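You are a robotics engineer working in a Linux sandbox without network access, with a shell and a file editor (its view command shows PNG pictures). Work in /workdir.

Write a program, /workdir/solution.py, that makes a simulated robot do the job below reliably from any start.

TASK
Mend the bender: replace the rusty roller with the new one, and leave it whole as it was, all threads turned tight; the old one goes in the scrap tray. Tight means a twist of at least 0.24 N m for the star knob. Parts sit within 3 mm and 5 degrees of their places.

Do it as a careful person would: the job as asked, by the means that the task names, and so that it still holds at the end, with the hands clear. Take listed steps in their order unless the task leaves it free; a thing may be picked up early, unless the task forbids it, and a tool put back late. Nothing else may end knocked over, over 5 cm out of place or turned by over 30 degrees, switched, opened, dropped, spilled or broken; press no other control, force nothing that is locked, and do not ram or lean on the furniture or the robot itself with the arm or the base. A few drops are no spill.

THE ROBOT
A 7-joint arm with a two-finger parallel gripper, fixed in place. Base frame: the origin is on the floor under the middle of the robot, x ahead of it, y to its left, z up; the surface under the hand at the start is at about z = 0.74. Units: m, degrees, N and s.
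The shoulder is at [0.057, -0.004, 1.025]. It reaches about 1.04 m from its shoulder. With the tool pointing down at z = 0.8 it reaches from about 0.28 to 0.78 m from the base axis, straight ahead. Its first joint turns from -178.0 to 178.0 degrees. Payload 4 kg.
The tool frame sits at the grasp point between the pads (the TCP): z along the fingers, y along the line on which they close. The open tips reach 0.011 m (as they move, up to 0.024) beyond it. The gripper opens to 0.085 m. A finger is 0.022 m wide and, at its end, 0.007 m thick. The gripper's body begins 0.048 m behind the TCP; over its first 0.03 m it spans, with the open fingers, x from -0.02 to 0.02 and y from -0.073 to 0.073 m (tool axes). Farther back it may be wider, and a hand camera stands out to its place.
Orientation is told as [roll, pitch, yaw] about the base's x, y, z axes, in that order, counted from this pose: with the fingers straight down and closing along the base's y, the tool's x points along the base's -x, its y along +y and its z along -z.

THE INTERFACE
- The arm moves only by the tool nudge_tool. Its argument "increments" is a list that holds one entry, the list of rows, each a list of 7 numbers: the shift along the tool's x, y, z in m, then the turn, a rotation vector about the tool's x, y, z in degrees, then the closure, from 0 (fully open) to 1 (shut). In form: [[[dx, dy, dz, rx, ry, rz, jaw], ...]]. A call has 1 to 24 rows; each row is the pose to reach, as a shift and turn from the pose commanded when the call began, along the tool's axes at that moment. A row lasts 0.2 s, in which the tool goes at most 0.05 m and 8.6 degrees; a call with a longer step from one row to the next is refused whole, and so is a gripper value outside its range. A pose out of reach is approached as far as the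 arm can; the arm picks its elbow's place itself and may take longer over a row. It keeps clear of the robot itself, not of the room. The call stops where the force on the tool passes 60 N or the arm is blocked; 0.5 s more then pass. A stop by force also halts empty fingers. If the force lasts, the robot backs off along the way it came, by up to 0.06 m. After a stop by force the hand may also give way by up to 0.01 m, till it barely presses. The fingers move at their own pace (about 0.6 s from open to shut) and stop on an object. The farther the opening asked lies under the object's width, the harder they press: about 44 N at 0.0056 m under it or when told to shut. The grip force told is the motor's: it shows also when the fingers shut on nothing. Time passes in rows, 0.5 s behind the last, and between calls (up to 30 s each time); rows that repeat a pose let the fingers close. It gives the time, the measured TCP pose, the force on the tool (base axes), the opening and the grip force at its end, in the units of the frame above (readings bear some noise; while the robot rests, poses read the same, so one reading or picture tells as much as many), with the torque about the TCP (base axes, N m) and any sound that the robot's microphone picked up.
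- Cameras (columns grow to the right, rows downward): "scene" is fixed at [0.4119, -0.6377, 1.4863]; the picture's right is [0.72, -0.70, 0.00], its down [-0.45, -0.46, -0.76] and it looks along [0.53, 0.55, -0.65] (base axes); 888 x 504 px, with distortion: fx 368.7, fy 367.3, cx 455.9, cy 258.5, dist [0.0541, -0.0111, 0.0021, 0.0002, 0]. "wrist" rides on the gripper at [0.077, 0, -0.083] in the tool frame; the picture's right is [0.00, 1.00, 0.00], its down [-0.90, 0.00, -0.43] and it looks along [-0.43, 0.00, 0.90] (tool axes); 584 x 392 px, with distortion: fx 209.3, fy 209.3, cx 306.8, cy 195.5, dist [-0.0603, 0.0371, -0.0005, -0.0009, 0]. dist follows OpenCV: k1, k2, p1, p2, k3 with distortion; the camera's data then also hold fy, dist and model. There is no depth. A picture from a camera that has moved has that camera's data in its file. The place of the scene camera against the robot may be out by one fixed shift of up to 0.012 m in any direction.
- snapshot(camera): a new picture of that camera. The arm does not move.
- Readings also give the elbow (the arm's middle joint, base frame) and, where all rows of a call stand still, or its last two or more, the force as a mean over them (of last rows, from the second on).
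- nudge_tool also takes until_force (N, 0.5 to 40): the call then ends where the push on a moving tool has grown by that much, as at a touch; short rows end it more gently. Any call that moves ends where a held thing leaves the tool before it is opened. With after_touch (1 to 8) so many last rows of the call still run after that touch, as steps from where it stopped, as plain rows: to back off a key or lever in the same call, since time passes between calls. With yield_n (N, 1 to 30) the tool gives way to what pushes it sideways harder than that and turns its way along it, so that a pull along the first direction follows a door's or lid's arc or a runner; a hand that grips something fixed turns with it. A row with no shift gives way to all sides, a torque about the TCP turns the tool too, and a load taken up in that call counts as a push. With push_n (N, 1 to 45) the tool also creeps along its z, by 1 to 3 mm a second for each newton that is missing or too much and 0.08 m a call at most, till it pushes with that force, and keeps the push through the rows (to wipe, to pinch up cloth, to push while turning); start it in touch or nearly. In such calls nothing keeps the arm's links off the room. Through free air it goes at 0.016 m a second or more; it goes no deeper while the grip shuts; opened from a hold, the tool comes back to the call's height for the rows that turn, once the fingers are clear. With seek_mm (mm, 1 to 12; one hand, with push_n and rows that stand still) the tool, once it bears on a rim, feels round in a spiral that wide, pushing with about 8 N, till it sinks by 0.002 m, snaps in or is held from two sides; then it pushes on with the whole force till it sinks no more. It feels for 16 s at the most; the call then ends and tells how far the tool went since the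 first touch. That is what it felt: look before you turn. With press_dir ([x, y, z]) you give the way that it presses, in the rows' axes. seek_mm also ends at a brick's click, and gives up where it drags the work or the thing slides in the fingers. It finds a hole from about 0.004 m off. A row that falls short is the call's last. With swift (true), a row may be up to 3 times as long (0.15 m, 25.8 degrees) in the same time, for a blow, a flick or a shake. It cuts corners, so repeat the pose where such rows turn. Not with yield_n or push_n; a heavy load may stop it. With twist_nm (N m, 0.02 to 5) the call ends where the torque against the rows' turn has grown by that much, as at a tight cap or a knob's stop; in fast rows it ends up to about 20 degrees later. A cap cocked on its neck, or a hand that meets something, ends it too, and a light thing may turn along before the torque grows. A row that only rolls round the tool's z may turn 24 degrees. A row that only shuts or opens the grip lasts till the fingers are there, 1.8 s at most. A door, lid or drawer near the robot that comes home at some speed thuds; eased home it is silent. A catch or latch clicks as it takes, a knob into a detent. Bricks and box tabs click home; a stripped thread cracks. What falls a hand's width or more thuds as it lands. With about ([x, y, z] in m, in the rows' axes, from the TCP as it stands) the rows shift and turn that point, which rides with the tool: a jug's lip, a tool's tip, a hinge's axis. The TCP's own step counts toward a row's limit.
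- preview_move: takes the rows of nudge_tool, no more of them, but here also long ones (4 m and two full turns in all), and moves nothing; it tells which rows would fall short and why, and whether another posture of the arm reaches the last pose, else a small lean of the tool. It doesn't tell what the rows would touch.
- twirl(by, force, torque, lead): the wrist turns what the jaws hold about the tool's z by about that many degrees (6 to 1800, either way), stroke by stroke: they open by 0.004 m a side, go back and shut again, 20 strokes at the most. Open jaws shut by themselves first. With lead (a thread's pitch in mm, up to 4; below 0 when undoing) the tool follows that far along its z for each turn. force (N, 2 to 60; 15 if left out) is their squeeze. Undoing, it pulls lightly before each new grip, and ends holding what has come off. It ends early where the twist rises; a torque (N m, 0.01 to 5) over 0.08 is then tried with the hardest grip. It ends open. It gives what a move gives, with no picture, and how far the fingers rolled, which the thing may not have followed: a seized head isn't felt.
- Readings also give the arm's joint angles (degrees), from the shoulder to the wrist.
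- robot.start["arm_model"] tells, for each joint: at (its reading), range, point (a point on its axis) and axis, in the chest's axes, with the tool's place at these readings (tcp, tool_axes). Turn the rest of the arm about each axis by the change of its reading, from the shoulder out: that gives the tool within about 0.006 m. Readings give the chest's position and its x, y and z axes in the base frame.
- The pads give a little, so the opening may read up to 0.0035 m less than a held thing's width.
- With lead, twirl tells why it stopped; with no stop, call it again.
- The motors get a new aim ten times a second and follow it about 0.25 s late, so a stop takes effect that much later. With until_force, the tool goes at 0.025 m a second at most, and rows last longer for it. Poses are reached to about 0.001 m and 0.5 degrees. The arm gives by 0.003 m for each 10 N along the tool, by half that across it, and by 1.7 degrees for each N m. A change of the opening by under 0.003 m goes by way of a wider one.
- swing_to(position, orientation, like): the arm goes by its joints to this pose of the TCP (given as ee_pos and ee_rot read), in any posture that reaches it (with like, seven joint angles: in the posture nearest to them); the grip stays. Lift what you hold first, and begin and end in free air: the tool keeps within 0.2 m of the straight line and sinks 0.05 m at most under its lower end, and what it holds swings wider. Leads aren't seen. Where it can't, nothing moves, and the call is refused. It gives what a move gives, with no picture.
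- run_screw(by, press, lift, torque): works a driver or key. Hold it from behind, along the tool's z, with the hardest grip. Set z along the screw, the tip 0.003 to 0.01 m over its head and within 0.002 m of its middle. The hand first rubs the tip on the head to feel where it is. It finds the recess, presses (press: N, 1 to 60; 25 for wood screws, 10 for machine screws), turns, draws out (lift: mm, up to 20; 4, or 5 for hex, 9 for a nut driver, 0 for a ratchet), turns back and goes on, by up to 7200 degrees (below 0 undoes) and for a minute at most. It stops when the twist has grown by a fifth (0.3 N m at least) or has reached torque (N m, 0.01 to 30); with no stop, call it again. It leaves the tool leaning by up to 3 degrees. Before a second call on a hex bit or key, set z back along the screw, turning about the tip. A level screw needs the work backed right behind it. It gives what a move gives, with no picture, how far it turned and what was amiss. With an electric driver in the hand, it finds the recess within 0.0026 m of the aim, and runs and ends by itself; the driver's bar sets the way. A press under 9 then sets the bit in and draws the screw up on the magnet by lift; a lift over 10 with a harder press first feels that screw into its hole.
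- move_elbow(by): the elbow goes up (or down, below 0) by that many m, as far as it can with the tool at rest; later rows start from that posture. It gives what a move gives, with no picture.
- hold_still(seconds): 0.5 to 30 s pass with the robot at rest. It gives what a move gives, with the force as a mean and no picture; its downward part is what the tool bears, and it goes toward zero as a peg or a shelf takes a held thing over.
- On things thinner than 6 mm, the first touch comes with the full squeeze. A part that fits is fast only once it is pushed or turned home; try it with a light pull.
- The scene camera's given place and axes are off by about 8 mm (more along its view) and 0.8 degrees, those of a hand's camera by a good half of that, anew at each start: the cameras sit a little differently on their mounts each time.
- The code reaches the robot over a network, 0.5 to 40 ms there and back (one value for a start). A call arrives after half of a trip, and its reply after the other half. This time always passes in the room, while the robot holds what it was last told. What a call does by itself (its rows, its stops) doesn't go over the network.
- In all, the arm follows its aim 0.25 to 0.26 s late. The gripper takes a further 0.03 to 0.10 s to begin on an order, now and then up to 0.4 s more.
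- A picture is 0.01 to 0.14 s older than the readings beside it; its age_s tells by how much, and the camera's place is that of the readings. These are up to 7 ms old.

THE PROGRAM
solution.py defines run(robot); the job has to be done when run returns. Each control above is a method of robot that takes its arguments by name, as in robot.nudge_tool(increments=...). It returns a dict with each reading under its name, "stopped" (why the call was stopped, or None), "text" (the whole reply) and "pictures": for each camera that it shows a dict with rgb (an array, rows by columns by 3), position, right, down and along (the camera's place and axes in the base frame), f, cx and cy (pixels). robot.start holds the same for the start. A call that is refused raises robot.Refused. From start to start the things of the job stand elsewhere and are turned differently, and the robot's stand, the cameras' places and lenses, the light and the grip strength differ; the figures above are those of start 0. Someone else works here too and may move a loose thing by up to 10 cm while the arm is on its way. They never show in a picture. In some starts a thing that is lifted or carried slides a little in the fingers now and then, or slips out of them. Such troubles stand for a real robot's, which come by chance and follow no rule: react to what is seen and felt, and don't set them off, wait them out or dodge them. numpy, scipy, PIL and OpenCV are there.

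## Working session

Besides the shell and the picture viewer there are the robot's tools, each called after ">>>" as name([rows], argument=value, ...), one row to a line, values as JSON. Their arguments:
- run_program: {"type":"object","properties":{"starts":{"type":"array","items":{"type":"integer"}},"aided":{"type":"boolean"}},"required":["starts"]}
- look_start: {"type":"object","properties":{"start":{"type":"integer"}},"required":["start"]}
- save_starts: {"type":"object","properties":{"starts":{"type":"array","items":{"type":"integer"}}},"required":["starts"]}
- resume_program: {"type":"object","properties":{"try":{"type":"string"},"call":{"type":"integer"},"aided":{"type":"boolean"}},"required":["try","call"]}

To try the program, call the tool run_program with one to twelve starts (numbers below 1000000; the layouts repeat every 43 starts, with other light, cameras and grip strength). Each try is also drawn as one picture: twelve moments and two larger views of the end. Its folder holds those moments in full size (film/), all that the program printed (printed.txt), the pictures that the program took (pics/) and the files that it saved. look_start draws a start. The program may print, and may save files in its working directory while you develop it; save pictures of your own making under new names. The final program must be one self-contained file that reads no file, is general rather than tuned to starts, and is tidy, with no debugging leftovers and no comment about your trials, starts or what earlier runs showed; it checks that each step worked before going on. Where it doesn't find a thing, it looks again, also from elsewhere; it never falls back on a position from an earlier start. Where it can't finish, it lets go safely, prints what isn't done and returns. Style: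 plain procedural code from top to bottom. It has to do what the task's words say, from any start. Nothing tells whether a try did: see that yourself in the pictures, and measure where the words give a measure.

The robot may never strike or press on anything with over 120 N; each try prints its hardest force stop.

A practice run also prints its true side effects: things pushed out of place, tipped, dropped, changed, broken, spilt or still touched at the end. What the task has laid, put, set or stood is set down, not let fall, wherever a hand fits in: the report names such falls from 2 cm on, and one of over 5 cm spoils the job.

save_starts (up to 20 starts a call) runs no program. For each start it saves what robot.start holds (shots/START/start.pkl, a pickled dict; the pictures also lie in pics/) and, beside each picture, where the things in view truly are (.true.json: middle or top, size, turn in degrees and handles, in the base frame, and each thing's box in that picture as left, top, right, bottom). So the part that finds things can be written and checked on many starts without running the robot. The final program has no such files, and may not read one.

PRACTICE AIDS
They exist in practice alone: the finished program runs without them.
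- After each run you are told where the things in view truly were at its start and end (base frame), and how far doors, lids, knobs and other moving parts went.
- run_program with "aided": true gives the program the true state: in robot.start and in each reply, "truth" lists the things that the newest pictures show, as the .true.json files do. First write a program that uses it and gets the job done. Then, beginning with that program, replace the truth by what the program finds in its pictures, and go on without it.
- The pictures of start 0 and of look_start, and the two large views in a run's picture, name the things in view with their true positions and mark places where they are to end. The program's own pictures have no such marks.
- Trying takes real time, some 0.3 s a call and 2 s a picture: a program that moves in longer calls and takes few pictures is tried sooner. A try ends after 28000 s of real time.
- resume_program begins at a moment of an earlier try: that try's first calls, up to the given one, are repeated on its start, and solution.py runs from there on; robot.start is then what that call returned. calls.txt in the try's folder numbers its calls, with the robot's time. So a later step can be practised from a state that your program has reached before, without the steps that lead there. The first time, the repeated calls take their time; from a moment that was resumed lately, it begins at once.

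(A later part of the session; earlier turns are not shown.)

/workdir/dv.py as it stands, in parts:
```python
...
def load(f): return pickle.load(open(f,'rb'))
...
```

```bash
cd /workdir && cat src/d_move.py src/e_find.py
```

```text
# ---------------------------------------------------------------- moving the arm

def tool_pose():
    """Measured place and axes of the tool."""
    reading = state["reading"]
    turned = Rotation.from_euler("xyz", reading["ee_rot"], degrees=True).as_matrix()
    return np.array(reading["ee_pos"], float), turned @ TOOL_DOWN


def tool_axes(yaw, lean):
    """Axes of the tool when it is turned by yaw and then leaned by a rotation vector."""
    return rotation(lean) @ turn(yaw) @ TOOL_DOWN


def between(first, second):
    """Rotation vector that takes the first axes to the second, along the first."""
    return Rotation.from_matrix(first.T @ second).as_rotvec(degrees=True)


def middle_yaw(point):
    """The yaw at which the last joint is in the middle of its range: the camera is outermost."""
    return np.degrees(np.arctan2(*(point[:2] - state["shoulder"][:2])[::-1])) - 180.0


def nearest(angle, wish, period):
    """The angle, give or take whole periods, that is nearest to the wish."""
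    return angle + period * round((wish - angle) / period)


def attitude():
    """Commanded yaw and lean; the yaw counts whole turns as the last joint does."""
    position, axes = state["aim"]
    lean = np.cross(-UP, axes[:, 2])
    size = np.linalg.norm(lean)
    lean = lean * np.degrees(np.arcsin(size)) / max(size, 1e-9)
    level = rotation(-lean) @ axes @ TOOL_DOWN
    yaw = np.degrees(np.arctan2(level[1, 0], level[0, 0]))
    return nearest(yaw, middle_yaw(position) + state["reading"]["joint angles"][6], 360), lean


def lean_to_reach(point, heading=None):
    """The least lean, towards a heading or else outwards, that brings a point in reach; or None."""
    heading = middle_yaw(point) + 180.0 if heading is None else heading
    for angle in range(0, 41):
        lean = -angle * turn(heading)[:, 1]
        wrist = point + state["hand length"] * rotation(lean) @ UP
        if np.linalg.norm(wrist - state["shoulder"]) < 0.955 * state["arm length"]:
            return lean
    return None


def jaw_for(opening):
    """Closure that gives this opening."""
    return max(0.0, 1.0 - opening / FULL_OPENING)


def nudge(rows, **options):
    """Run rows (shift, turn, closure) and keep track of the commanded pose; True if not stopped."""
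    rows = np.array(rows, float)
    position, axes = state["aim"]
    state["reading"] = state["robot"].nudge_tool(increments=[rows.tolist()], **options)
    state["jaw"] = rows[-1, 6]
    stopped, shift = state["reading"]["stopped"], axes @ rows[-1, :3]
    if not stopped and "push_n" not in options:
        state["aim"] = (position + shift, axes @ rotation(rows[-1, 3:6]))
    elif "until_force" in options and shift.any():
        done = (tool_pose()[0] - position) @ shift / (shift @ shift)
        state["aim"] = (position + done * shift, axes @ rotation(done * rows[-1, 3:6]))
    else:
        state["aim"] = tool_pose()
    return not stopped


def set_jaw(jaw, rest=0):
    """Open or shut the fingers where the hand is."""
    nudge([[0.0] * 6 + [jaw]] * (1 + rest))


def glide(point, yaw=None, lean=None, step=0.04, rest=0, **options):
    """Go in a straight line; True if nothing stopped the hand."""
    while True:
        position, axes = state["aim"]
        yaw_now, lean_now = attitude()
        way = np.array(point, float) - position
        by_yaw = 0.0 if yaw is None else yaw - yaw_now
        by_lean = np.zeros(3) if lean is None else lean - lean_now
        count = int(max(np.linalg.norm(way) / step, np.hypot(by_yaw, np.linalg.norm(by_lean)) / 8)) + 1
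        rows = [[*axes.T @ way * f, *between(axes, tool_axes(yaw_now + f * by_yaw, lean_now + f * by_lean)),
                 state["jaw"]] for f in np.arange(1, min(count, 20) + 1) / count]
        if count <= 20:
            return nudge(rows + rows[-1:] * rest, **options)
        if not nudge(rows, **options):
            return False


def move(point, yaw=None, lean=None, rest=3):
    """Go through free air and make sure that the hand arrived; False if it was stopped."""
    yaw = attitude()[0] if yaw is None else yaw
    lean = attitude()[1] if lean is None else lean
    for attempt in range(4):
        if not glide(point, yaw, lean, 0.03 if state["held"] else 0.04, rest):
            return False
        (position, axes), (aimed, aimed_axes) = tool_pose(), state["aim"]
        error = between(aimed_axes, axes)
        if np.linalg.norm(position - aimed) < (0.003 if rest else 0.008) and np.abs(error).max() < 2.0:
            if rest:
                state["aim"] = (aimed + 0.4 * (position - aimed), aimed_axes @ rotation(0.4 * error))
            return True
        if attempt:
            state["reading"] = state["robot"].move_elbow(by=0.3)
        state["aim"], rest = tool_pose(), max(rest, 2)
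    raise RuntimeError("the arm does not reach where it has to go")


def safe_height(start, end):
    """Height of the TCP at which the hand clears the bender on its way between two places."""
    way = to_bender(np.linspace(start[:2], end[:2], 40))
    if (np.linalg.norm(way - CRANK_HANDLE, axis=1).min() < 0.115
            or np.linalg.norm(way - CRANK_HUB, axis=1).min() < 0.055):
        return OVER_CRANK
    return CARRY


def travel(point, yaw=None, lean=None):
    """Go up, across and down to a point; False if the hand was stopped."""
    here = state["aim"][0]
    height = safe_height(here, point) if np.linalg.norm((point - here)[:2]) > 0.01 else 0.0
    stops = [[*p[:2], height] for p in (here, point) if p[2] < height - 0.004]
    for stop in np.array(stops):
        over_goal = np.linalg.norm((stop - point)[:2]) < 1e-6
        stop_lean = lean if over_goal and lean is not None else attitude()[1]
        needed = lean_to_reach(stop)
        if needed is not None and np.linalg.norm(needed) > np.linalg.norm(stop_lean):
            stop_lean = needed
        if not move(stop, yaw if over_goal else None, stop_lean, rest=0):
            return False
    return move(point, yaw, lean)


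def lower(point, force=4.0, step=0.005):
    """Go straight on with care; True if the hand got there without touching anything."""
    return glide(point, step=step, until_force=force)


def relax():
    """Give way till the hand no longer presses on what it holds or touches."""
    for _ in range(4):
        set_jaw(state["jaw"], rest=2)
        force = np.array(state["reading"].get("mean force", state["reading"]["force"]))
        if np.abs(force).max() < 2.5:
            break
        nudge([[*state["aim"][1].T @ (force * [0.00015, 0.00015, 0.0003]), 0.0, 0.0, 0.0, state["jaw"]]])
    state["aim"] = tool_pose()


def snapshot():
    """A view from the wrist camera."""
    set_jaw(state["jaw"])
    return prepare(state["robot"].snapshot(camera="wrist")["pictures"]["wrist"], tool_pose())


def look_down(spot, height=None, yaw=None):
    """A view from the wrist camera, placed over a spot with the TCP at a height; None if stopped."""
    if yaw is None:
        far = lean_to_reach(np.array([*spot[:2], height or CARRY]))
        yaw = middle_yaw(spot) if far is None or far.any() else work_yaw(spot)
    lean = np.zeros(3)
    for _ in range(4):
        point = np.array([*spot[:2], 0.0]) - tool_axes(yaw, lean) @ CAMERA_PLACE
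        point[2] = max(height or CARRY, safe_height(point, point))
        while lean_to_reach(point) is None:
            point[:2] += 0.05 * (state["shoulder"] - point)[:2]
        lean = lean_to_reach(point)
    return snapshot() if travel(point, yaw, lean) else None


def work_yaw(point):
    """The yaw at which the fingers close across the bar, if the last joint allows it there."""
    middle = middle_yaw(point)
    return float(np.clip(nearest(state["bender"][2] - 90.0, middle, 360), middle - 140, middle + 140))


# ---------------------------------------------------------------- finding things

def begin(robot):
    """Take the arm's measures, and bring its elbow up and its wrist to the middle of its range."""
    model = robot.start["arm_model"]
    joints = np.array(model["point"])
    state.clear()
    parts.clear()
    state.update({"robot": robot, "reading": robot.start, "jaw": 0.0, "held": None, "lens": np.zeros(6),
                  "shoulder": robot.start["chest position"] + joints[1] @ robot.start["chest axes"],
                  "arm length": np.linalg.norm(np.diff(joints[[1, 3, 5]], axis=0), axis=1).sum(),
                  "hand length": np.linalg.norm(joints[5] - model["tcp"])})
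    state["aim"] = tool_pose()
    point = np.array([*tool_pose()[0][:2], TABLE + 0.4])
    move(point, rest=0)
    heading = middle_yaw(point) + 180.0
    state["reading"] = robot.swing_to(position=point.tolist(), orientation=[0.0, 0.0, nearest(heading + 180, 0, 360)],
                                      like=[heading, 15.0, 0.0, 75.0, 0.0, 90.0, 0.0])
    state["aim"] = tool_pose()


def rough_benders():
    """Rough frames of what looks like the bender, from one lookout after another."""
    robot = state["robot"]
    for heading in (None, 0, -50, 50, -100, 100):
        if heading is not None:
            point = turn(heading) @ [0.5, 0.0, TABLE + 0.38]
            move(point, middle_yaw(point), np.zeros(3))
        for view in (prepare(robot.snapshot(camera="scene")["pictures"]["scene"]), snapshot()):
            score, frame = spot_bender(view, (0.0, 0.0), 0.95, 0.006)
            if score > 0.2:
                yield frame


def survey_bender():
    """Find the bender and measure it and the wrist camera from several sides; gives the views."""
    lookouts = [(-0.04, 0.0, 0.29, -270), (0.04, 0.05, 0.25, -270), (0.05, 0.14, 0.29, -180),
                (0.05, -0.12, 0.29, -180), (0.04, 0.04, 0.25, -90), (-0.09, 0.04, 0.25, -90),
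                (-0.01, 0.0, 0.17, -90)]
    for state["bender"] in rough_benders():
        views = []
        for u, v, height, yaw in lookouts:
            spot = from_bender([u, v])
            yaw = nearest(state["bender"][2] + yaw, middle_yaw(spot), 360)
            views.append(look_down(spot, TABLE + height + (0.0 if views else 0.04), yaw))
            if len(views) == 1:
                score, frame = spot_bender(views[0], spot, 0.3, 0.004)
                if score < 0.25:
                    break
                state["bender"] = frame
        else:
            frame, lens, shares = calibrate(views, state["bender"])
            if np.median(shares) > 0.55 and shares.min() > 0.3:
                state["bender"], state["lens"] = frame, lens
                return views
        move(np.array([*state["aim"][0][:2], TABLE + 0.33]), rest=0)
    raise RuntimeError("the bender was not found")


def seat_of(name):
    """Pose of a part in its place in the bender."""
    part = parts[name]
    return np.array([*from_bender([0.0, part["post"]]), KINDS[part["kind"]]["seat"],
                     state["bender"][2], 0.0, 0.0])


def take_stock(views):
    """List the parts: which post the rusty roller is on, and where the loose things seem to be."""
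    rust = [sum(likeness(view, level_grid(from_bender([0.0, v]), 0.03, 0.002), TABLE + 0.04, "rust")[0].sum()
                for view in views) for v in (-POST_V, POST_V)]
    if max(rust) < 2 * min(rust) + 20:
        raise RuntimeError("it is not clear which roller is the rusty one")
    post = POST_V if rust[1] > rust[0] else -POST_V
    for name, kind, v in (("first knob", "knob", post), ("second knob", "knob", -post), ("bar", "bar", 0.0),
                          ("collar", "collar", post), ("rusty roller", "rusty", post)):
        parts[name] = {"kind": kind, "post": v, "mounted": True}
        parts[name]["pose"] = seat_of(name)
    for name, kind in (("tray", "tray"), ("new roller", "roller")):
        parts[name] = {"kind": kind, "post": post, "mounted": False, "pose": None}
        found = [each for view in views[:4] for each in candidates(view, name) if each[0] > 0.7]
        if found:
            parts[name]["pose"] = max(found, key=lambda each: each[0])[1]


def taken(name, pose):
    """Whether what was spotted there belongs to the bender, or is another part of the same kind."""
    u, v = to_bender(pose[:2])
    kind = parts[name]["kind"]
    if kind != "bar" and min(np.hypot(u, abs(v) - POST_V), np.hypot(*([u, v] - CRANK_HUB))) < 0.03:
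        return True
    return any(other != name and part["kind"] == kind and np.linalg.norm(part["pose"][:2] - pose[:2]) < 0.02
               for other, part in parts.items())


def on_bench(view, kind, pose):
    """Whether the bench's wood shows round most of a spotted thing."""
    grid = level_grid(pose, np.linalg.norm(KINDS[kind]["half"]) + 0.05, 0.004)
    ring = np.abs(outside(KINDS[kind], grid - pose[:2], pose[3]) - 0.03) < 0.01
    other, shown = likeness(view, grid, TABLE, "any")
    return (shown - other)[ring].mean() > 0.6


def candidates(view, name):
    """Spots in reach where a view may show a loose part: (score, pose), best first."""
    kind = parts[name]["kind"]
    return [(score, pose) for score, pose in spot_things(view, kind, view["tool"][0], 0.45)
            if lean_to_reach(np.array([*pose[:2], CARRY])) is not None and not taken(name, pose)
            and (ground(pose) > TABLE or on_bench(view, kind, pose))]


def ground(spot):
    """Height of what a loose part would lie on there."""
    u, v = to_bender(spot[:2])
    if PLATE_U[0] < u < PLATE_U[1] and abs(v) < PLATE_V:
        return PLATE_TOP
    return TABLE + 0.004 if in_tray(spot, 0.0) else TABLE


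def in_tray(spot, margin):
    """Whether a spot lies this far inside the tray."""
    tray = parts["tray"]["pose"]
    return tray is not None and outside(KINDS["tray"], spot[:2] - tray[:2], tray[3]) < -margin


def search_views(spot):
    """Wide views of the bench: first around a spot, then farther and farther from it."""
    spots = from_bender([(-0.1, v) for v in (-0.45, -0.2, 0.05, 0.3, 0.55)] + [(0.1, 0.3), (0.05, 0.05)])
    spots = sorted(spots, key=lambda each: np.linalg.norm(each - spot))
    for each in [spot + 0.05 * turn(state["bender"][2])[:2, 1]] + spots:
        view = look_down(each, OVER_CRANK + 0.02)
        if view is not None:
            yield view


def examine(name, guess, at_base=False):
    """Look straight down on where a part is thought to be; its pose and the view, or None."""
    kind = parts[name]["kind"]
    view = look_down(guess[:2])
    if view is None:
        return None
    base = guess[2] if at_base else ground(guess)
    for _, pose in spot_things(view, kind, guess, 0.01 if at_base else 0.06, base)[:3]:
        if at_base or not taken(name, pose):
            pose[2] = base if at_base else ground(pose)
            pose, share = fit_thing([view], kind, pose)
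            if share > 0.55:
                return pose, view
    return None


def locate(name):
    """Find a loose part, where it was last or else anywhere on the bench; gives the view from over it."""
    part = parts[name]
    last = part["pose"]
    found = None if last is None else examine(name, last)
    tried = []
    for view in () if found else search_views(from_bender([-0.1, 0.1]) if last is None else last[:2]):
        for score, guess in candidates(view, name):
            new = all(np.linalg.norm(guess[:2] - each[:2]) > 0.02 for each in tried)
            if not found and new and score > 0.55:
                tried.append(guess)
                found = examine(name, guess)
        if found:
            break
    if not found:
        raise RuntimeError(f"the {name} was not found")
    part["pose"] = found[0]
    return found[1]
```

```bash
cd /workdir && cat src/f_task.py src/z_dev.py
```

```text
# ---------------------------------------------------------------- taking hold and setting down

def column(centre, radius, top):
    """Points (x, y, top) around a round obstacle."""
    a = np.linspace(0, 2 * np.pi, 16, endpoint=False)
    return np.column_stack([centre[0] + radius * np.cos(a), centre[1] + radius * np.sin(a), np.full(16, top)])


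def obstacles(name):
    """Points (x, y, top) on the bender and on all loose things but the named one."""
    points = [column(from_bender(CRANK_HUB), 0.028, TABLE + 0.055),
              column(from_bender(CRANK_HANDLE), 0.014, TABLE + 0.195)]
    points += [column(spot, 0.014, TABLE + 0.125) for spot in from_bender(np.linspace(CRANK_HUB, CRANK_HANDLE, 8))]
    for v in (-POST_V, POST_V):
        if not (parts[name]["mounted"] and parts[name]["post"] in (v, 0.0)):
            points += [column(from_bender([0.0, v]), 0.026, TABLE + 0.055),
                       column(from_bender([0.0, v]), 0.018, TABLE + 0.1)]
    plate = rectangle(PLATE_U, PLATE_V, PLATE_TOP + 0.002, (30, 24))
    points.append(np.column_stack([from_bender(plate[:, :2]), plate[:, 2]]))
    for other, part in parts.items():
        if other != name and part["pose"] is not None and not part["mounted"]:
            shape, pose = KINDS[part["kind"]], part["pose"]
            grid = level_grid(pose[:2], 0.1, 0.004)
            edge = grid[np.abs(outside(shape, grid - pose[:2], pose[3])) < 0.002]
            points.append(np.column_stack([edge, np.full(len(edge), pose[2] + shape["height"])]))
    return np.vstack(points)


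def clearance(points, position, axes, opening):
    """Least distance between the open hand and the obstacles."""
    x, y, z = ((points - position) @ axes).T
    fingers = [(-0.011, 0.011, opening / 2 + 0.009, -0.024), (-0.018, 0.018, opening / 2 + 0.028, 0.018)]
    return min(np.linalg.norm(np.maximum([np.maximum(near - x, x - far), np.abs(y) - half, height + z], 0),
                              axis=0).min() for near, far, half, height in fingers + HAND)


def plan_grip(name, pose, wish=None):
    """Place of the TCP, yaw and lean to hold a part in this pose, in reach and clear of other things."""
    kind = parts[name]["kind"]
    shape, middle = KINDS[kind], middle_yaw(pose)
    wish = work_yaw(pose) if wish is None else wish
    first, period = {"knob": (pose[3], 36), "bar": (pose[3] - 90, 180)}.get(kind, (wish, 10))
    points, best = obstacles(name), (np.inf, None)
    for yaw in nearest(first, middle, period) + period * np.arange(-16, 17):
        level = tool_axes(yaw, np.zeros(3))
        bite = np.array([*pose[:2], pose[2] + shape["grip"] - 0.012]) - (kind == "bar") * BAR_GRIP * level[:, 0]
        outwards = yaw + 180.0 * (abs(yaw - middle) < 90)
        lean = lean_to_reach(np.array([*bite[:2], max(bite[2] + 0.1, CARRY)]), outwards)
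        if abs(yaw - middle) < 155 and lean is not None:
            axes = tool_axes(yaw, lean)
            point = bite - 0.012 * axes[:, 2]
            room = clearance(points, point, axes, shape["opening"])
            cost = 100 * max(0.008 - room, 0.0) / 0.008 + 2 * np.linalg.norm(lean) + abs(yaw - wish) / 30
            if cost < best[0]:
                best = (cost, (point, yaw, lean))
    if best[1] is None:
        raise RuntimeError(f"the {name} is out of reach")
    return best[1]


def holds(name):
    """Whether the fingers are shut on the part; if they have lost it, note where."""
    if state["reading"]["stopped"]:
        set_jaw(state["jaw"], rest=1)
    if abs(state["reading"]["width"] - KINDS[parts[name]["kind"]]["width"]) < 0.0045:
        return True
    if state["held"]:
        position, axes = tool_pose()
        parts[name]["pose"][:2] = (position + axes @ state["held"]["place"])[:2]
        state["held"] = None
    return False


def close_on(name):
    """Shut the fingers on a part, and note how it sits in them."""
    set_jaw(1.0)
    if not holds(name):
        return False
    position, axes = tool_pose()
    place = axes.T @ (parts[name]["pose"][:3] - position) * [1.0, 0.0, 1.0]
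    state["held"] = {"name": name, "place": place, "up": axes.T @ UP * [1.0, 0.0, 1.0]}
    return True


def let_go(name):
    """Open the fingers a little and rise clear."""
    set_jaw(jaw_for(KINDS[parts[name]["kind"]]["opening"]))
    state["held"] = None
    position = state["aim"][0]
    for _ in range(3):
        if position[2] > CARRY or glide([*position[:2], CARRY], step=0.015):
            break


def lift(name):
    """Lift the part in the hand to the height of carrying; True if it came along."""
    position = state["aim"][0]
    if parts[name]["mounted"]:
        clear = position + UP * (STUD_TOP + 0.012 - (position + state["aim"][1] @ state["held"]["place"])[2])
        for _ in range(3):
            if lower(clear, force=15.0) or not holds(name):
                break
            relax()
        else:
            return False
    return holds(name) and (move(np.array([*position[:2], CARRY])) or True) and holds(name)


def pick_loose(name):
    """Find a loose part and shut the fingers on it."""
    part = parts[name]
    shape = KINDS[part["kind"]]
    state["jaw"] = jaw_for(shape["opening"])
    above = locate(name)
    point, yaw, lean = plan_grip(name, part["pose"])
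    if not travel(point + 0.065 * UP, yaw, lean):
        return False
    pose, share = fit_thing([above, snapshot()], part["kind"], part["pose"])
    if share < 0.5:
        return False
    pose[2] = ground(pose) if abs(pose[2] - ground(pose)) < 0.004 else pose[2]
    part["pose"] = pose
    point, yaw, lean = plan_grip(name, pose, yaw)
    return move(point + 0.035 * UP, yaw, lean, rest=2) and lower(point) and close_on(name)


def pick_mounted(name):
    """Shut the fingers on a part that sits on its post."""
    part = parts[name]
    state["jaw"] = jaw_for(KINDS[part["kind"]]["opening"])
    point, yaw, lean = plan_grip(name, part["pose"])
    return travel(np.array([*point[:2], CARRY]), yaw, lean) and lower(point) and close_on(name)


def still_mounted(name):
    """After a part has left the fingers near its post: whether it has dropped back on it."""
    part = parts[name]
    guess = seat_of(name) + (part["kind"] == "knob") * KNOB_LEAD_IN * np.eye(6)[2]
    found = examine(name, guess, at_base=True)
    part["mounted"] = found is not None
    if found:
        part["pose"] = np.array([*guess[:3], found[0][3] if part["kind"] == "knob" else guess[3], 0.0, 0.0])
    return part["mounted"]


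def bring(name, deliver):
    """Take a part up and deliver it; whenever it slips or does not go, find it and begin again."""
    part = parts[name]
    for _ in range(8):
        gripped = state["held"] or (pick_mounted(name) if part["mounted"] else pick_loose(name))
        if gripped and lift(name):
            part["mounted"] = False
            if deliver(name) or (state["held"] and park(name) and deliver is park):
                return
        elif state["held"]:
            lower(state["aim"][0] - 0.1 * UP)
        let_go(name)
        if part["mounted"] or abs(to_bender(part["pose"][:2]) - [0.0, part["post"]]).max() < 0.02:
            still_mounted(name)
    raise RuntimeError(f"the {name} could not be moved to its place")


def carrying_pose(spot, height, yaw):
    """Place of the TCP and lean that stand the held part upright at a spot."""
    up = state["held"]["up"]
    lean = np.degrees(np.arctan2(up[0], -up[2])) * turn(yaw)[:, 1]
    return np.array([*spot[:2], height]) - tool_axes(yaw, lean) @ state["held"]["place"], lean


def set_down(name, point, yaw, lean):
    """Carry the held part over a point and lower it till it stands; True if it does so there."""
    if not (travel(np.array([*point[:2], CARRY]), yaw, lean) and holds(name)):
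        return holds(name) and False
    if lower(point + 0.012 * UP):
        lower(point - 0.008 * UP, force=3.0, step=0.002)
    if not holds(name):
        return False
    position, axes = tool_pose()
    if not state["reading"]["stopped"] and position[2] < point[2] - 0.007 or position[2] > point[2] + 0.016:
        move(np.array([*point[:2], CARRY]))
        return holds(name) and False
    pose = parts[name]["pose"]
    pose[:2] = (position + axes @ state["held"]["place"])[:2]
    pose[2:] = [ground(pose), yaw + 90.0 * (parts[name]["kind"] == "bar"), 0.0, 0.0]
    let_go(name)
    return True


def free_spot(name, blocked):
    """The spot in front of the bender, with room around it, that is nearest to the part's post."""
    part = parts[name]
    wish = {"knob": (-0.12, 2.6 * part["post"]), "bar": (-0.13, 0.0)}.get(part["kind"], (-0.2, part["post"]))
    spots = np.array([(u, v) for u in np.arange(-0.21, -0.105, 0.01) for v in np.arange(-0.3, 0.31, 0.01)])
    points = to_bender(np.vstack([obstacles(name)[:, :2], *blocked]))
    room = outside(KINDS[part["kind"]], points[None] - spots[:, None], 0.0).min(1)
    cost = np.linalg.norm(spots - wish, axis=1) + 20 * np.maximum(0.045 - room, 0.0)
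    return from_bender(spots[cost.argmin()])


def park(name):
    """Stand the held part on a free spot of the bench."""
    shape, blocked = KINDS[parts[name]["kind"]], []
    for _ in range(5):
        spot = free_spot(name, blocked)
        yaw = work_yaw(spot)
        point, lean = carrying_pose(from_bender(to_bender(spot) + [0.1, 0.02]), TABLE, yaw)
        point[:2] = from_bender(to_bender(spot) + [0.1, -0.055])
        if not (travel(np.array([*point[:2], CARRY]), yaw, lean) and holds(name)):
            return holds(name) and False
        grid = level_grid(spot, 0.14, 0.003)
        things = cv2.erode(likeness(snapshot(), grid, TABLE + 0.005, "any")[0], np.ones((3, 3))) > 0.7
        things &= to_bender(grid)[..., 0] < to_bender(spot)[0] + 0.05
        if not (things & (outside(shape, grid - spot, state["bender"][2]) < 0.025)).any():
            point, lean = carrying_pose(spot, TABLE, yaw)
            if set_down(name, point, yaw, lean):
                return True
            if not state["held"]:
                return False
            blocked.append(spot[None])
        blocked.append(grid[things])
    raise RuntimeError(f"there is no free place to put the {name} down")


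def find_tray(name):
    """Look for the tray while the rusty roller is in the hand; False if that has slipped out."""
    tray = parts["tray"]
    last = from_bender([0.0, -0.3]) if tray["pose"] is None else tray["pose"][:2]
    front = from_bender(to_bender(last) + [-0.1, 0.03])
    yaw = work_yaw(front)
    for view in [look_down(front, CARRY + 0.02, yaw), None]:
        for view in [view] if view is not None else search_views(front):
            if not holds(name):
                return False
            found = candidates(view, "tray")
            if found and found[0][0] > 0.7:
                tray["pose"] = found[0][1]
                return True
    raise RuntimeError("the scrap tray was not found")


def scrap(name):
    """Stand the held part in the scrap tray, and see that it is there."""
    if not find_tray(name):
        return False
    spot = parts["tray"]["pose"][:2]
    lean = lean_to_reach(np.array([*spot, CARRY]))
    if lean is None:
        raise RuntimeError("the scrap tray is out of reach")
    yaw = work_yaw(spot)
    point = np.array([*spot, ground(spot) + 0.026 * np.sin(np.radians(np.linalg.norm(lean)))])
    if not set_down(name, point - tool_axes(yaw, lean) @ state["held"]["place"], yaw, lean):
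        return False
    view = look_down(spot, CARRY + 0.05)
    trays = spot_things(view, "tray", spot, 0.15)
    if trays:
        parts["tray"]["pose"] = trays[0][1]
    return any(in_tray(pose, 0.015) for _, pose in spot_things(view, "rusty", spot, 0.1, ground(spot)))


# ---------------------------------------------------------------- on the posts

def slide_on(name):
    """Lower the held part over its post till it rests; True if it is down and let go."""
    part = parts[name]
    kind, seat = part["kind"], seat_of(name)
    if abs(state["held"]["up"][0]) > 0.15:
        return False
    seat[2] += KNOB_LEAD_IN * (kind == "knob")
    part["mounted"] = True
    yaw = plan_grip(name, seat)[1]
    part["mounted"] = False
    point, lean = carrying_pose(seat, seat[2], yaw)
    over = point + UP * (STUD_TOP + 0.012 - seat[2])
    if not (travel(np.array([*point[:2], CARRY]), yaw, lean) and holds(name)):
        return holds(name) and False
    snapshot()
    move(over)
    seeks = 0
    while holds(name):
        before = tool_pose()[0][2]
        lower(state["aim"][0] * [1, 1, 0] + UP * (point[2] - 0.004), force=5.0, step=0.003)
        height = tool_pose()[0][2]
        if not holds(name):
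            break
        if height < point[2] + 0.004:
            relax()
            part["pose"], part["mounted"] = seat + np.eye(6)[3] * (kind == "knob") * (yaw - seat[3]), True
            let_go(name)
            return True
        if height > before - 0.002:
            if seeks == 3:
                relax()
                lower(state["aim"][0] * [1, 1, 0] + UP * over[2], force=15.0)
                move(np.array([*point[:2], CARRY]))
                return holds(name) and False
            seeks += 1
            nudge([[0.0] * 6 + [1.0]] * 3, push_n=9.0, seek_mm=4.0)
            relax()
    return False


def is_home(name):
    """Whether two views show a part at its seat in the bender."""
    seat, kind = seat_of(name), parts[name]["kind"]
    along = turn(seat[3])[:2, 1]
    views = [look_down(seat[:2] + k * along) for k in (0.06, -0.01)]
    found = spot_things(views[1], kind, seat, 0.01, seat[2])
    guess = np.array([*seat[:3], found[0][1][3] if found and kind == "knob" else seat[3], 0.0, 0.0])
    pose, share = fit_thing(views, kind, guess)
    parts[name]["pose"][3] = pose[3]
    return share > 0.4 and np.linalg.norm(pose[:3] - seat[:3]) < 0.003


def mount(name):
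    """Put the held part in its place in the bender."""
    if not slide_on(name):
        return False
    is_home(name)
    return True


def rolls(by, start=0.0, rise=0.0, jaw=1.0):
    """Rows that roll the tool in steps of 24 degrees; above 0 is clockwise from above."""
    return [[0.0, 0.0, -rise, 0.0, 0.0, start + 24.0 * k * np.sign(by), jaw] for k in range(1, abs(by) // 24 + 1)]


def straddle(name, yaw_wish):
    """Bring the open fingers down around a knob on its stud, two of its lobes facing them."""
    pose = parts[name]["pose"]
    state["jaw"] = jaw_for(KINDS["knob"]["opening"])
    point = pose[:3] + KINDS["knob"]["grip"] * UP
    yaw = nearest(pose[3], middle_yaw(pose) + yaw_wish, 36)
    if not (travel(np.array([*pose[:2], CARRY]), yaw, np.zeros(3)) and lower(point)):
        raise RuntimeError(f"something is in the way at the {name}")


def unscrew(name):
    """Turn a knob off its stud, stroke by stroke; it ends in the hand."""
    is_home(name)
    straddle(name, -108)
    wide, rise = state["jaw"], PITCH * 216 / 360
    for _ in range(20):
        if not close_on(name):
            raise RuntimeError(f"the fingers did not get hold of the {name}")
        nudge(rolls(-216))
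        nudge([[0.0, 0.0, -rise, 0.0, 0.0, 0.0, 1.0]])
        height = tool_pose()[0][2]
        parts[name]["pose"][2] = height - KINDS["knob"]["grip"]
        nudge([[0.0, 0.0, -0.005, 0.0, 0.0, 0.0, 1.0]] * 3)
        if tool_pose()[0][2] > height + 0.003 and state["reading"]["force"][2] > -3.0 and holds(name):
            return
        state["held"] = None
        back = [0.0, 0.0, state["aim"][0][2] - min(height, state["aim"][0][2] - 0.005), 0.0, 0.0, 0.0]
        nudge([back + [1.0], back + [wide]] + rolls(216, rise=-back[2], jaw=wide))
    raise RuntimeError(f"the {name} does not come off")


def screw_down(name):
    """Turn a knob that sits on its stud till it meets the bar; True if the twist rose."""
    straddle(name, 108)
    wide, start = state["jaw"], state["aim"]
    lowest = KINDS["knob"]["seat"] + KINDS["knob"]["grip"] - 0.0005
    for _ in range(18):
        set_jaw(1.0)
        if not holds(name):
            return False
        sink = min(PITCH * 216 / 360, max(state["aim"][0][2] - lowest, 0.0))
        nudge([[0.0, 0.0, sink, 0.0, 0.0, 0.0, 1.0]])
        if not nudge(rolls(216), twist_nm=0.15):
            return True
        nudge([[0.0] * 6 + [wide]] + rolls(-216, jaw=wide))
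    return False


def tighten(name):
    """Turn a knob on slowly till it takes the twist that makes it tight."""
    wide = jaw_for(KINDS["knob"]["opening"])
    for _ in range(6):
        set_jaw(wide)
        yaw = attitude()[0]
        glide(np.array([*seat_of(name)[:2], state["aim"][0][2]]), nearest(yaw, middle_yaw(state["aim"][0]), 72),
              np.zeros(3), rest=2)
        free = state["reading"]["torque"][2]
        set_jaw(1.0)
        for _ in range(30):
            twist = state["reading"]["torque"][2] - free
            if twist > TIGHT and holds(name):
                set_jaw(wide)
                return True
            angle = 2.0 if twist > 0.12 else 5.0
            nudge([[0.0] * 5 + [angle, 1.0]] * 2)
    return False


def fasten(name):
    """Put a knob on its stud and screw it tight."""
    bring(name, slide_on)
    tight = screw_down(name) and tighten(name)
    let_go(name)
    is_home(name)
    if not tight:
        raise RuntimeError(f"the {name} is not tight")


# ---------------------------------------------------------------- the job

def run(robot):
    """Take the bender apart as far as its rusty roller, and build it up again with the new one."""
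    try:
        begin(robot)
        take_stock(survey_bender())
        for knob in ("first knob", "second knob"):
            unscrew(knob)
            bring(knob, park)
        bring("bar", park)
        bring("collar", park)
        bring("rusty roller", scrap)
        for name in ("new roller", "collar", "bar"):
            bring(name, mount)
        for knob in ("first knob", "second knob"):
            fasten(knob)
        state["jaw"] = 0.0
        travel(np.array([*from_bender([-0.15, 0.0]), OVER_CRANK]))
        print("The bender is mended.")
    except (RuntimeError, robot.Refused) as trouble:
        print("Not finished:", trouble)


# ======== development wrapper
import pickle, sys, traceback, time
DEV = {"depth": 0, "n": 0, "t": 0.0, "calls": 0, "truth": []}
def log(*a):
    with open("log.txt", "a") as f:
        print(f"{DEV['t']:.0f}", " " * DEV["depth"], *a, file=f)
def short(x):
    if isinstance(x, np.ndarray): return str(np.round(x, 4).tolist()) if x.size < 10 else "arr"
    if isinstance(x, dict): return "view" if "image" in x else "dict"
    if isinstance(x, (list, tuple)): return "[" + ",".join(short(y) for y in x[:6]) + "]"
    if isinstance(x, float): return f"{x:.4g}"
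    return getattr(x, "__name__", str(x))
def traced(fn, quiet):
    def inner(*a, **k):
        if not quiet: log(">", fn.__name__, *[short(x) for x in a])
        DEV["depth"] += 1
        try: r = fn(*a, **k)
        finally: DEV["depth"] -= 1
        log("<", fn.__name__, *([short(x) for x in a if isinstance(x, str)]), "=", short(r))
        return r
    inner.__name__ = fn.__name__
    return inner
for _n in ("survey_bender take_stock examine locate pick_loose pick_mounted still_mounted bring set_down park find_tray scrap slide_on is_home "
           "unscrew screw_down tighten fasten lift let_go relax mount right_up turn_over check_grip").split():
    if _n in globals(): globals()[_n] = traced(globals()[_n], False)
for _n in "spot_bender calibrate candidates spot_things fit_thing fit_held plan_grip free_spot close_on".split():
    if _n in globals(): globals()[_n] = traced(globals()[_n], True)
class Spy:
    def __init__(self, robot):
        self.robot, self.start, self.Refused = robot, robot.start, robot.Refused
    def __getattr__(self, name):
        def call(**k):
            r = getattr(self.robot, name)(**k)
            DEV["calls"] += 1
            if name == "snapshot":
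                DEV["n"] += 1; DEV["truth"] = r.get("truth")
                f, who = sys._getframe(1), []
                while f:
                    if f.f_code.co_name not in ("inner", "snapshot", "look_down", "run", "<listcomp>", "bring") and f.f_code.co_name in globals(): who.append(f.f_code.co_name)
                    f = f.f_back
                tag = f"p{DEV['n']:03d}_{who[0] if who else ''}"
                pic = dict(r["pictures"][k["camera"]]); rgb = pic.pop("rgb")
                cv2.imwrite(tag + ".png", rgb[..., ::-1])
                rd = state["reading"]
                pickle.dump(dict(pic=pic, ee_pos=rd["ee_pos"], ee_rot=rd["ee_rot"], width=rd["width"], truth=r.get("truth"), camera=k["camera"],
                                 state={q: state.get(q) for q in ("lens", "bender", "held")}, parts=parts, who=who), open(tag + ".pkl", "wb"))
                log("PIC", tag, [(t["name"], t["centre"], t.get("yaw"), t.get("tilt")) for t in r.get("truth") or [] if "centre" in t and (t.get("tilt") or
                    state.get("held") and np.linalg.norm(np.array(t["centre"]) - rd["ee_pos"]) < 0.045) and "leaf" not in t["name"]] or "")
                if state.get("held") and r.get("truth"):
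                    p, ax = tool_pose(); h = state["held"]
                    exp = p + ax @ (h["place"] + h["up"] * KINDS[parts[h["name"]]["kind"]]["height"] / 2)
                    t = min([t for t in r["truth"] if "centre" in t], key=lambda t: np.linalg.norm(t["centre"] - exp))
                    log("INHAND", h["name"], t["name"], "off", np.round(1000 * ax.T @ (t["centre"] - exp), 1), "tilt", t.get("tilt"), "w", rd["width"])
            elif "ee_pos" in r:
                DEV["t"] = r["time_s"]
                known = {"joints allow a turn about the tool's z of", "stopped", "text", "time_s", "ee_pos", "ee_rot", "force", "mean force", "torque", "width",
                         "grasp_force", "joint angles", "elbow", "chest position", "chest axes", "truth", "pictures", "arm_model"}
                ex = {q: v for q, v in r.items() if q not in known and not q.startswith("stopped")}
                opt = {q: v for q, v in k.items() if q != "increments"}
                log(f".{DEV['calls']}", len(k["increments"][0]) if "increments" in k else name, opt or "", r["ee_pos"], r["ee_rot"], "F", r.get("mean force", r["force"]),
                    "Tz", r["torque"][2], "w", r["width"], "j", [round(x) for x in r["joint angles"]][2::4],
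                    (r["stopped"] or "").replace("the force on the tool changed by as much as was asked; the commanded pose now lies on the row's line", "TOUCH")[:150], ex or "")
            return r
        return call
real_run = run
def run(robot):
    try:
        real_run(Spy(robot))
    except Exception:
        log(traceback.format_exc()); print(traceback.format_exc()[-600:])
```

```bash
cd /workdir && cat dv.py t_held.py summ.py show.sh exp/drop.py; ls exp; ls runs | tr '\n' ' '
```

```text
import pickle,json,glob,time,sys
import numpy as np
np.set_printoptions(precision=4,suppress=True,linewidth=220)
def src(*names):
    g={}
    exec(compile(''.join(open(f).read() for f in sorted(glob.glob('/workdir/src/[a-y]_*.py')) if not names or f.split('/')[-1][0] in names),'src','exec'),g)
    return g
def load(f): return pickle.load(open(f,'rb'))
def tr(truth,name): return [t for t in truth if t['name']==name]
def bframe(truth):
    b=tr(truth,'bridge bar')[0]; return np.array([*b['centre'][:2],b['yaw']+90])

from scipy.spatial.transform import Rotation as Rot
def toolof(d): return np.array(d['ee_pos'],float),Rot.from_euler('xyz',d['ee_rot'],degrees=True).as_matrix()@np.diag([-1.,1,-1])
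import cv2
def viewof(f,g):
    d=load(f); pic=dict(d['pic']); pic['rgb']=cv2.imread(f[:-4]+'.png')[...,::-1].copy()
    g['state'].update(d['state']); g['parts'].clear(); g['parts'].update(d['parts'])
    return d,g['prepare'](pic,toolof(d) if d['camera']=='wrist' else None)
TN={'knob':'star knob','bar':'bridge bar','collar':'brass collar','roller':'roller','rusty':'rusty roller','tray':'scrap tray'}
from dv import *
g=src('a','b','c'); globals().update(g)
res={}
for f in sorted(glob.glob(f'runs/01[789]_*/p*_slide_on.pkl')+glob.glob(f'runs/01[789]_*/p*_park.pkl')):
    d,v=viewof(f,g); h=state['held']; kind=parts[h['name']]['kind']; p,ax=v['tool']
    tilt=np.degrees(np.arctan2(h['up'][0],-h['up'][2])); c0=h['place']+h['up']*KINDS[kind]['height']/2
    t0=time.time(); c,tl,s=fit_held(v,kind,c0,tilt); dt=time.time()-t0
    t=min(tr(d['truth'],TN[kind]),key=lambda t:np.linalg.norm(t['centre']-p-ax@c))
    e=1000*ax.T@(p+ax@c-t['centre'])
    res.setdefault(kind,[]).append([*e,tl-tilt,s,dt])
    if np.linalg.norm(c-c0)>0.0022 or abs(tl-tilt)>3.5 or s<0.6: print(f[5:-4],kind,'err',e.round(1),'slide',(1000*(c-c0)).round(1),'dtilt',round(tl-tilt,1),t['tilt'],round(s,2))
for k,r in res.items(): r=np.array(r); print(k,len(r),'mean',r.mean(0).round(2),'sd',r.std(0).round(2),'minshare',r[:,4].min().round(2))
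import sys,re,glob
for r in sorted(glob.glob(f'runs/{sys.argv[1]}_start*'),key=lambda s:int(s.split('start')[1])):
    L=open(r+'/log.txt').read().split('\n'); out=[]
    for l in L:
        m=re.search(r'INHAND (.*) off \[(.*)\] tilt (\S+) w (\S+)',l)
        if m:
            o=[float(x) for x in m[2].split()]
            if max(map(abs,o))>2.4 or m[3] not in('0','1'): out.append(f"{l.split()[0]} {m[1].split()[0]}{m[1].split()[1][:3]} {o} t{m[3]}")
        elif re.search(r'= False|= None$',l) and not re.search(r'< (let_go|relax|bring|fasten|unscrew|take_stock|mount|screw_off|straddle)',l): out.append(re.sub(r'\s+',' ',l))
        elif 'seek_mm' in l: out.append(l.split()[0]+' seek')
        elif 'move_elbow' in l: out.append(l.split()[0]+' elbow')
        elif 'search_views' in l: out.append(l.split()[0]+' search')
        elif 'Error' in l: out.append(l)
    print(r[5:],'|',' ; '.join(out)[:int(sys.argv[2]) if len(sys.argv)>2 else 900])
#!/bin/sh
awk -v a=$2 -v b=$3 '$1>=a && $1<=b' runs/$1/log.txt | grep -v '> \|let_go' | sed 's/  */ /g; s/; the commanded pose.*//; s/, as far along.*//; s/until_force/uf/' | cut -c1-${4:-200}; echo

def run(robot):
    robot = Spy(robot)
    rng = np.random.default_rng(int(robot.start["pictures"]["wrist"]["rgb"].sum()))
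    TN = {'knob':'star knob','bar':'bridge bar','collar':'brass collar','roller':'roller','rusty':'rusty roller'}
    def truth_of(name, t):
        others = [p["pose"][:2] for n, p in parts.items() if n != name and p["kind"] == parts[name]["kind"]]
        if parts[name]["kind"] in ("collar", "roller"): others.append(from_bender([0, POST_V]))
        c = [x for x in t if x["name"] == TN[parts[name]["kind"]]]
        for o in others:
            if c:
                k = min(range(len(c)), key=lambda i: np.linalg.norm(c[i]["centre"][:2] - o))
                if np.linalg.norm(c[k]["centre"][:2] - o) < 0.015: c.pop(k)
        return c[0] if c else None
    def drop(name, h, side=(0, 0)):
        p = state["aim"][0].copy()
        glide(p + UP * h, step=0.005, rest=1)
        if np.any(side): glide(state["aim"][0] + [*side, 0], step=0.02)
        set_jaw(jaw_for(0.07), rest=3); state["held"] = None
        move(np.array([*state["aim"][0][:2], TABLE + 0.27]))
        look_down(state["aim"][0][:2], TABLE + 0.27)
        t = truth_of(name, DEV["truth"])
        if t is None: log("DROP", name, "gone"); return False
        uv = to_bender(t["centre"][:2])
        log("DROP", name, f"h {h:.3f}", np.round(side, 3), "uv", uv.round(3), "z", t["centre"][2], "tilt", t["tilt"], t.get("foot_top_z"))
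        parts[name]["pose"][:2] = t["centre"][:2]
        back = np.linalg.norm(uv - [0, parts[name]["post"]]) < 0.003 and t["tilt"] < 4 and t["foot_top_z"][0] < 0.83
        if not back:
            parts[name]["mounted"] = False
            c = np.array(t["centre"][:2]); along = turn(state["bender"][2])[:2, 1]
            for k in (0.0, 0.07): look_down(c + k * along)
        return back
    try:
        begin(robot); take_stock(survey_bender())
        for knob in ("first knob", "second knob"):
            unscrew(knob)
            glide(state["aim"][0] - 0.005 * UP, step=0.005)
            for k in range(3):
                if not drop(knob, rng.uniform(0.018, 0.045)): break
                still_mounted(knob); pick_mounted(knob)
            else: bring(knob, park)
        pick_mounted("bar")
        if drop("bar", rng.uniform(0.028, 0.05)):
            bring("bar", park)
            pick_mounted("collar"); drop("collar", 0.07, turn(rng.uniform(90, 270))[:2, 0] * rng.uniform(0.005, 0.1))
            pick_mounted("rusty roller"); drop("rusty roller", 0.1, turn(rng.uniform(120, 300))[:2, 0] * rng.uniform(0.01, 0.12))
    except Exception:
        log(traceback.format_exc()); print(traceback.format_exc()[-300:])
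drop.py
002_start1 005_start1 006_start1 007_start1 008_start1 009_start1 010_start1 011_start1 012_start1 013_start40 014_start0 014_start12 014_start20 014_start3 014_start40 014_start45 014_start48 014_start51 014_start57 014_start66 014_start7 014_start75 015_start12 015_start20 015_start45 015_start48 016_start44 016_start46 016_start55 016_start61 017_start44 017_start46 017_start55 017_start61 018_start100 018_start105 018_start108 018_start114 018_start115 018_start118 018_start120 018_start124 018_start126 018_start91 018_start93 018_start98 019_start129 019_start130 019_start131 019_start132 019_start133 019_start135 019_start137 019_start138 019_start139 019_start140 
```

View /workdir/start0/pics/000_scene.png

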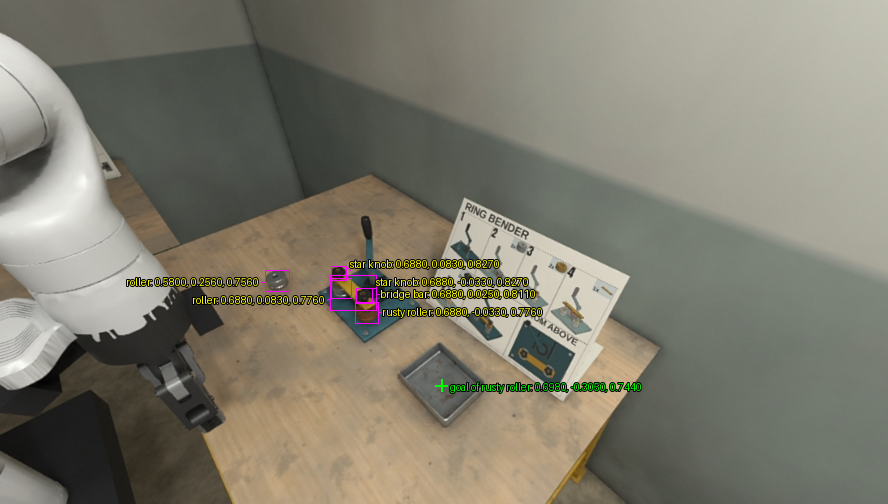

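```bash
cd /workdir && for r in runs/018_*; do echo -n "${r:9}: "; grep twist_nm $r/log.txt | grep -i 'grew\|twist.*rose\|torque' | sed 's/.*Tz \([-0-9.]*\).*/\1/' | tr '\n' ' '; echo; done; grep -n 'twist_nm' runs/018_start91/log.txt | tail -2 | cut -c1-330; awk '/> tighten/,/< tighten/' runs/018_start91/log.txt | cut -c1-170 | head -24; grep -c seek_mm runs/01[6789]*/log.txt | grep -v ':0'; python3 - <<'E'
import pickle
s=pickle.load(open('shots/0/start.pkl','rb')); print(s['arm_model']['range'])
E
```

```text
start100: -0.12 -0.13 
start105: -0.17 -0.03 
start108: -0.02 -0.13 
start114: -0.23 -0.21 
start115: -0.21 -0.2 
start118: -0.24 -0.16 
start120: -0.14 0.0 
start124: -0.13 -0.07 
start126: -0.14 -0.19 
start91: -0.25 -0.24 
start93: -0.11 -0.15 
start98: -0.14 -0.05 
747:823    .462 9 {'twist_nm': 0.15} [0.6381, 0.183, 0.8438] [-0.1, 0.0, 72.3] F [-1.0, -1.2, 2.4] Tz -0.02 w 0.0354 j [60, -96]  
751:830    .466 9 {'twist_nm': 0.15} [0.638, 0.1835, 0.8427] [0.1, -0.2, -83.8] F [-0.2, 0.0, 0.0] Tz -0.24 w 0.0347 j [-50, 53] stopped in row 2: the torque grew by the amount asked; the commanded pose is now the measured one 
685   > tighten first knob
686    .388 1  [0.6377, 0.0657, 0.8424] [0.2, 0.3, -100.4] F [-0.36, -0.22, 0.29] Tz -0.01 w 0.0481 j [-55, 43]  
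689    .389 12  [0.6384, 0.068, 0.8426] [-0.1, 0.2, -172.0] F [0.13, -0.01, 0.12] Tz 0.01 w 0.0481 j [-40, -21]  
690    .390 1  [0.6383, 0.067, 0.8423] [0.0, 0.1, -172.2] F [-0.06, -0.12, 0.1] Tz -0.08 w 0.0352 j [-40, -21]  
691    .391 2  [0.6383, 0.0669, 0.8422] [0.1, 0.1, -176.4] F [-0.4, -0.7, 0.8] Tz 0.39 w 0.0352 j [-40, -26]  
692    .392 2  [0.6383, 0.0669, 0.8421] [0.1, 0.1, -178.4] F [0.9, -3.1, 0.9] Tz 0.47 w 0.0352 j [-39, -28]  
693    .393 1  [0.638, 0.0675, 0.8422] [0.0, 0.1, -179.4] F [0.26, -0.4, -0.04] Tz 0.02 w 0.0479 j [-39, -28]  
693   < tighten first knob = True
830   > tighten second knob
831    .467 1  [0.638, 0.1835, 0.8427] [0.1, -0.2, -83.2] F [-0.37, 0.06, 0.64] Tz -0.03 w 0.049 j [-50, 53]  
834    .468 12  [0.6386, 0.1823, 0.8434] [-0.2, -0.2, -155.1] F [0.02, 0.16, 0.19] Tz 0.0 w 0.049 j [-35, -11]  
836    .469 1  [0.638, 0.1829, 0.8435] [-0.2, -0.2, -155.1] F [-0.36, 1.44, 0.11] Tz -0.13 w 0.0349 j [-35, -11]  
836    .470 2  [0.638, 0.1828, 0.8434] [-0.4, -0.1, -159.4] F [-1.5, 3.0, 0.0] Tz 0.5 w 0.0349 j [-34, -15]  
837    .471 1  [0.6386, 0.1825, 0.8434] [0.1, -0.1, -160.4] F [-0.8, 0.82, -0.19] Tz -0.02 w 0.049 j [-34, -16]  
837   < tighten second knob = True
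runs/017_start46/log.txt:1
runs/017_start61/log.txt:1
runs/018_start105/log.txt:1
runs/018_start108/log.txt:2
runs/018_start115/log.txt:1
runs/018_start126/log.txt:1
runs/018_start93/log.txt:1
runs/018_start98/log.txt:1
[[-175.0, 175.0], [-126.0, 126.0], [-175.0, 175.0], [2.0, 145.0], [-175.0, 175.0], [-117.0, 117.0], [-175.0, 175.0]]
```

```bash
cd /workdir && grep -h DROP runs/019_*/log.txt | grep -v 'tilt 0\|tilt 1 ' | cut -c1-150; python3 summ.py 018 400; cat t_home.py
```

```text
219  DROP first knob h 0.025 [0 0] uv [-0.268 -0.032] z 0.757 tilt 90 [0.74, 0.774]
492  DROP collar h 0.070 [-0.011  0.001] uv [-0.137 -0.042] z 0.755 tilt 180 [0.748, 0.762]
188  DROP first knob h 0.038 [0 0] uv [ 0.002 -0.06 ] z 0.839 tilt 19 [0.819, 0.858]
552  DROP rusty roller h 0.100 [-0.045 -0.056] uv [-0.096 -0.182] z 0.756 tilt 180 [0.74, 0.772]
183  DROP first knob h 0.026 [0 0] uv [ 0.003 -0.057] z 0.838 tilt 18 [0.82, 0.857]
452  DROP collar h 0.070 [-0.007 -0.011] uv [-2.613  0.141] z 0.015 tilt 90 [-0.005, 0.035]
486  DROP collar h 0.070 [-0.033 -0.035] uv [-0.092 -0.102] z 0.755 tilt 90 [0.737, 0.774]
511  DROP rusty roller h 0.100 [-0.019  0.011] uv [-0.092 -0.045] z 0.766 tilt 90 [0.729, 0.803]
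200  DROP first knob h 0.036 [0 0] uv [ 0.003 -0.056] z 0.839 tilt 23 [0.818, 0.859]
018_start91 | 
018_start93 | 467 < slide_on new roller = False ; 609 seek ; 633 < pick_loose first knob = False ; 638 < examine first knob = None ; 640 search ; 807 secondkno [-0.8, 0.1, -0.6] t2
018_start98 | 506 seek
018_start100 | 
018_start105 | 392 < lift collar = False ; 410 < lift collar = False ; 506 < slide_on new roller = False ; 599 seek
018_start108 | 336 barbri [0.6, -0.3, 2.3] t4 ; 395 rustyrol [-0.6, -0.4, 2.6] t1 ; 444 seek ; 508 < lift bar = False ; 537 seek ; 567 firstkno [-0.5, 0.2, -0.5] t2
018_start114 | 415 rustyrol [0.5, 0.1, 0.4] t6 ; 456 < lift new roller = False
018_start115 | 394 < lift rusty roller = False ; 732 seek
018_start118 | 546 firstkno [-0.2, 0.3, 0.3] t2 ; 684 secondkno [-0.1, 0.2, -0.0] t2
018_start120 | 
018_start124 | 458 < slide_on new roller = False
018_start126 | 407 rustyrol [0.0, 0.7, -0.5] t8 ; 450 < slide_on new roller = False ; 514 < is_home new roller = False ; 549 seek ; 600 < pick_loose first knob = False ; 605 < examine first knob = None ; 608 search ; 614 < examine first knob = None
from dv import *
g=src(); globals().update(g)
KINDS['collar']['half']=0.01455; KINDS['roller']['half']=0.0257
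import builtins
res={}
for r in sorted(glob.glob('runs/01[78]_*')):
    fs=sorted(glob.glob(r+'/p*_is_home.pkl'))
    names=['first knob','second knob','new roller','collar','bar','first knob','second knob']
    for k in range(len(fs)//2):
        vs=[viewof(f,g)[1] for f in fs[2*k:2*k+2]]; name=names[k]; kind=parts[name]['kind']; seat=seat_of(name)
        sp=spot_things(vs[1],kind,seat,0.012,seat[2]); guess=sp[0][1]
        o=outline_of(kind); o=o[:48] if kind in('roller','collar') else o[:64]
        x,s=fit_outline(vs,lambda view,x:seen_outline(view,o,x[:3],turn(x[3])),guess[:4],[.003,.003,.004,5],(5,3,2))
        res.setdefault(kind,[]).append([*(1000*(x[:3]-seat[:3])),sp[0][0],*s])
for k,r in res.items(): r=np.array(r); print(k,len(r),'\n min',r.min(0).round(2),'\n max',r.max(0).round(2))
```

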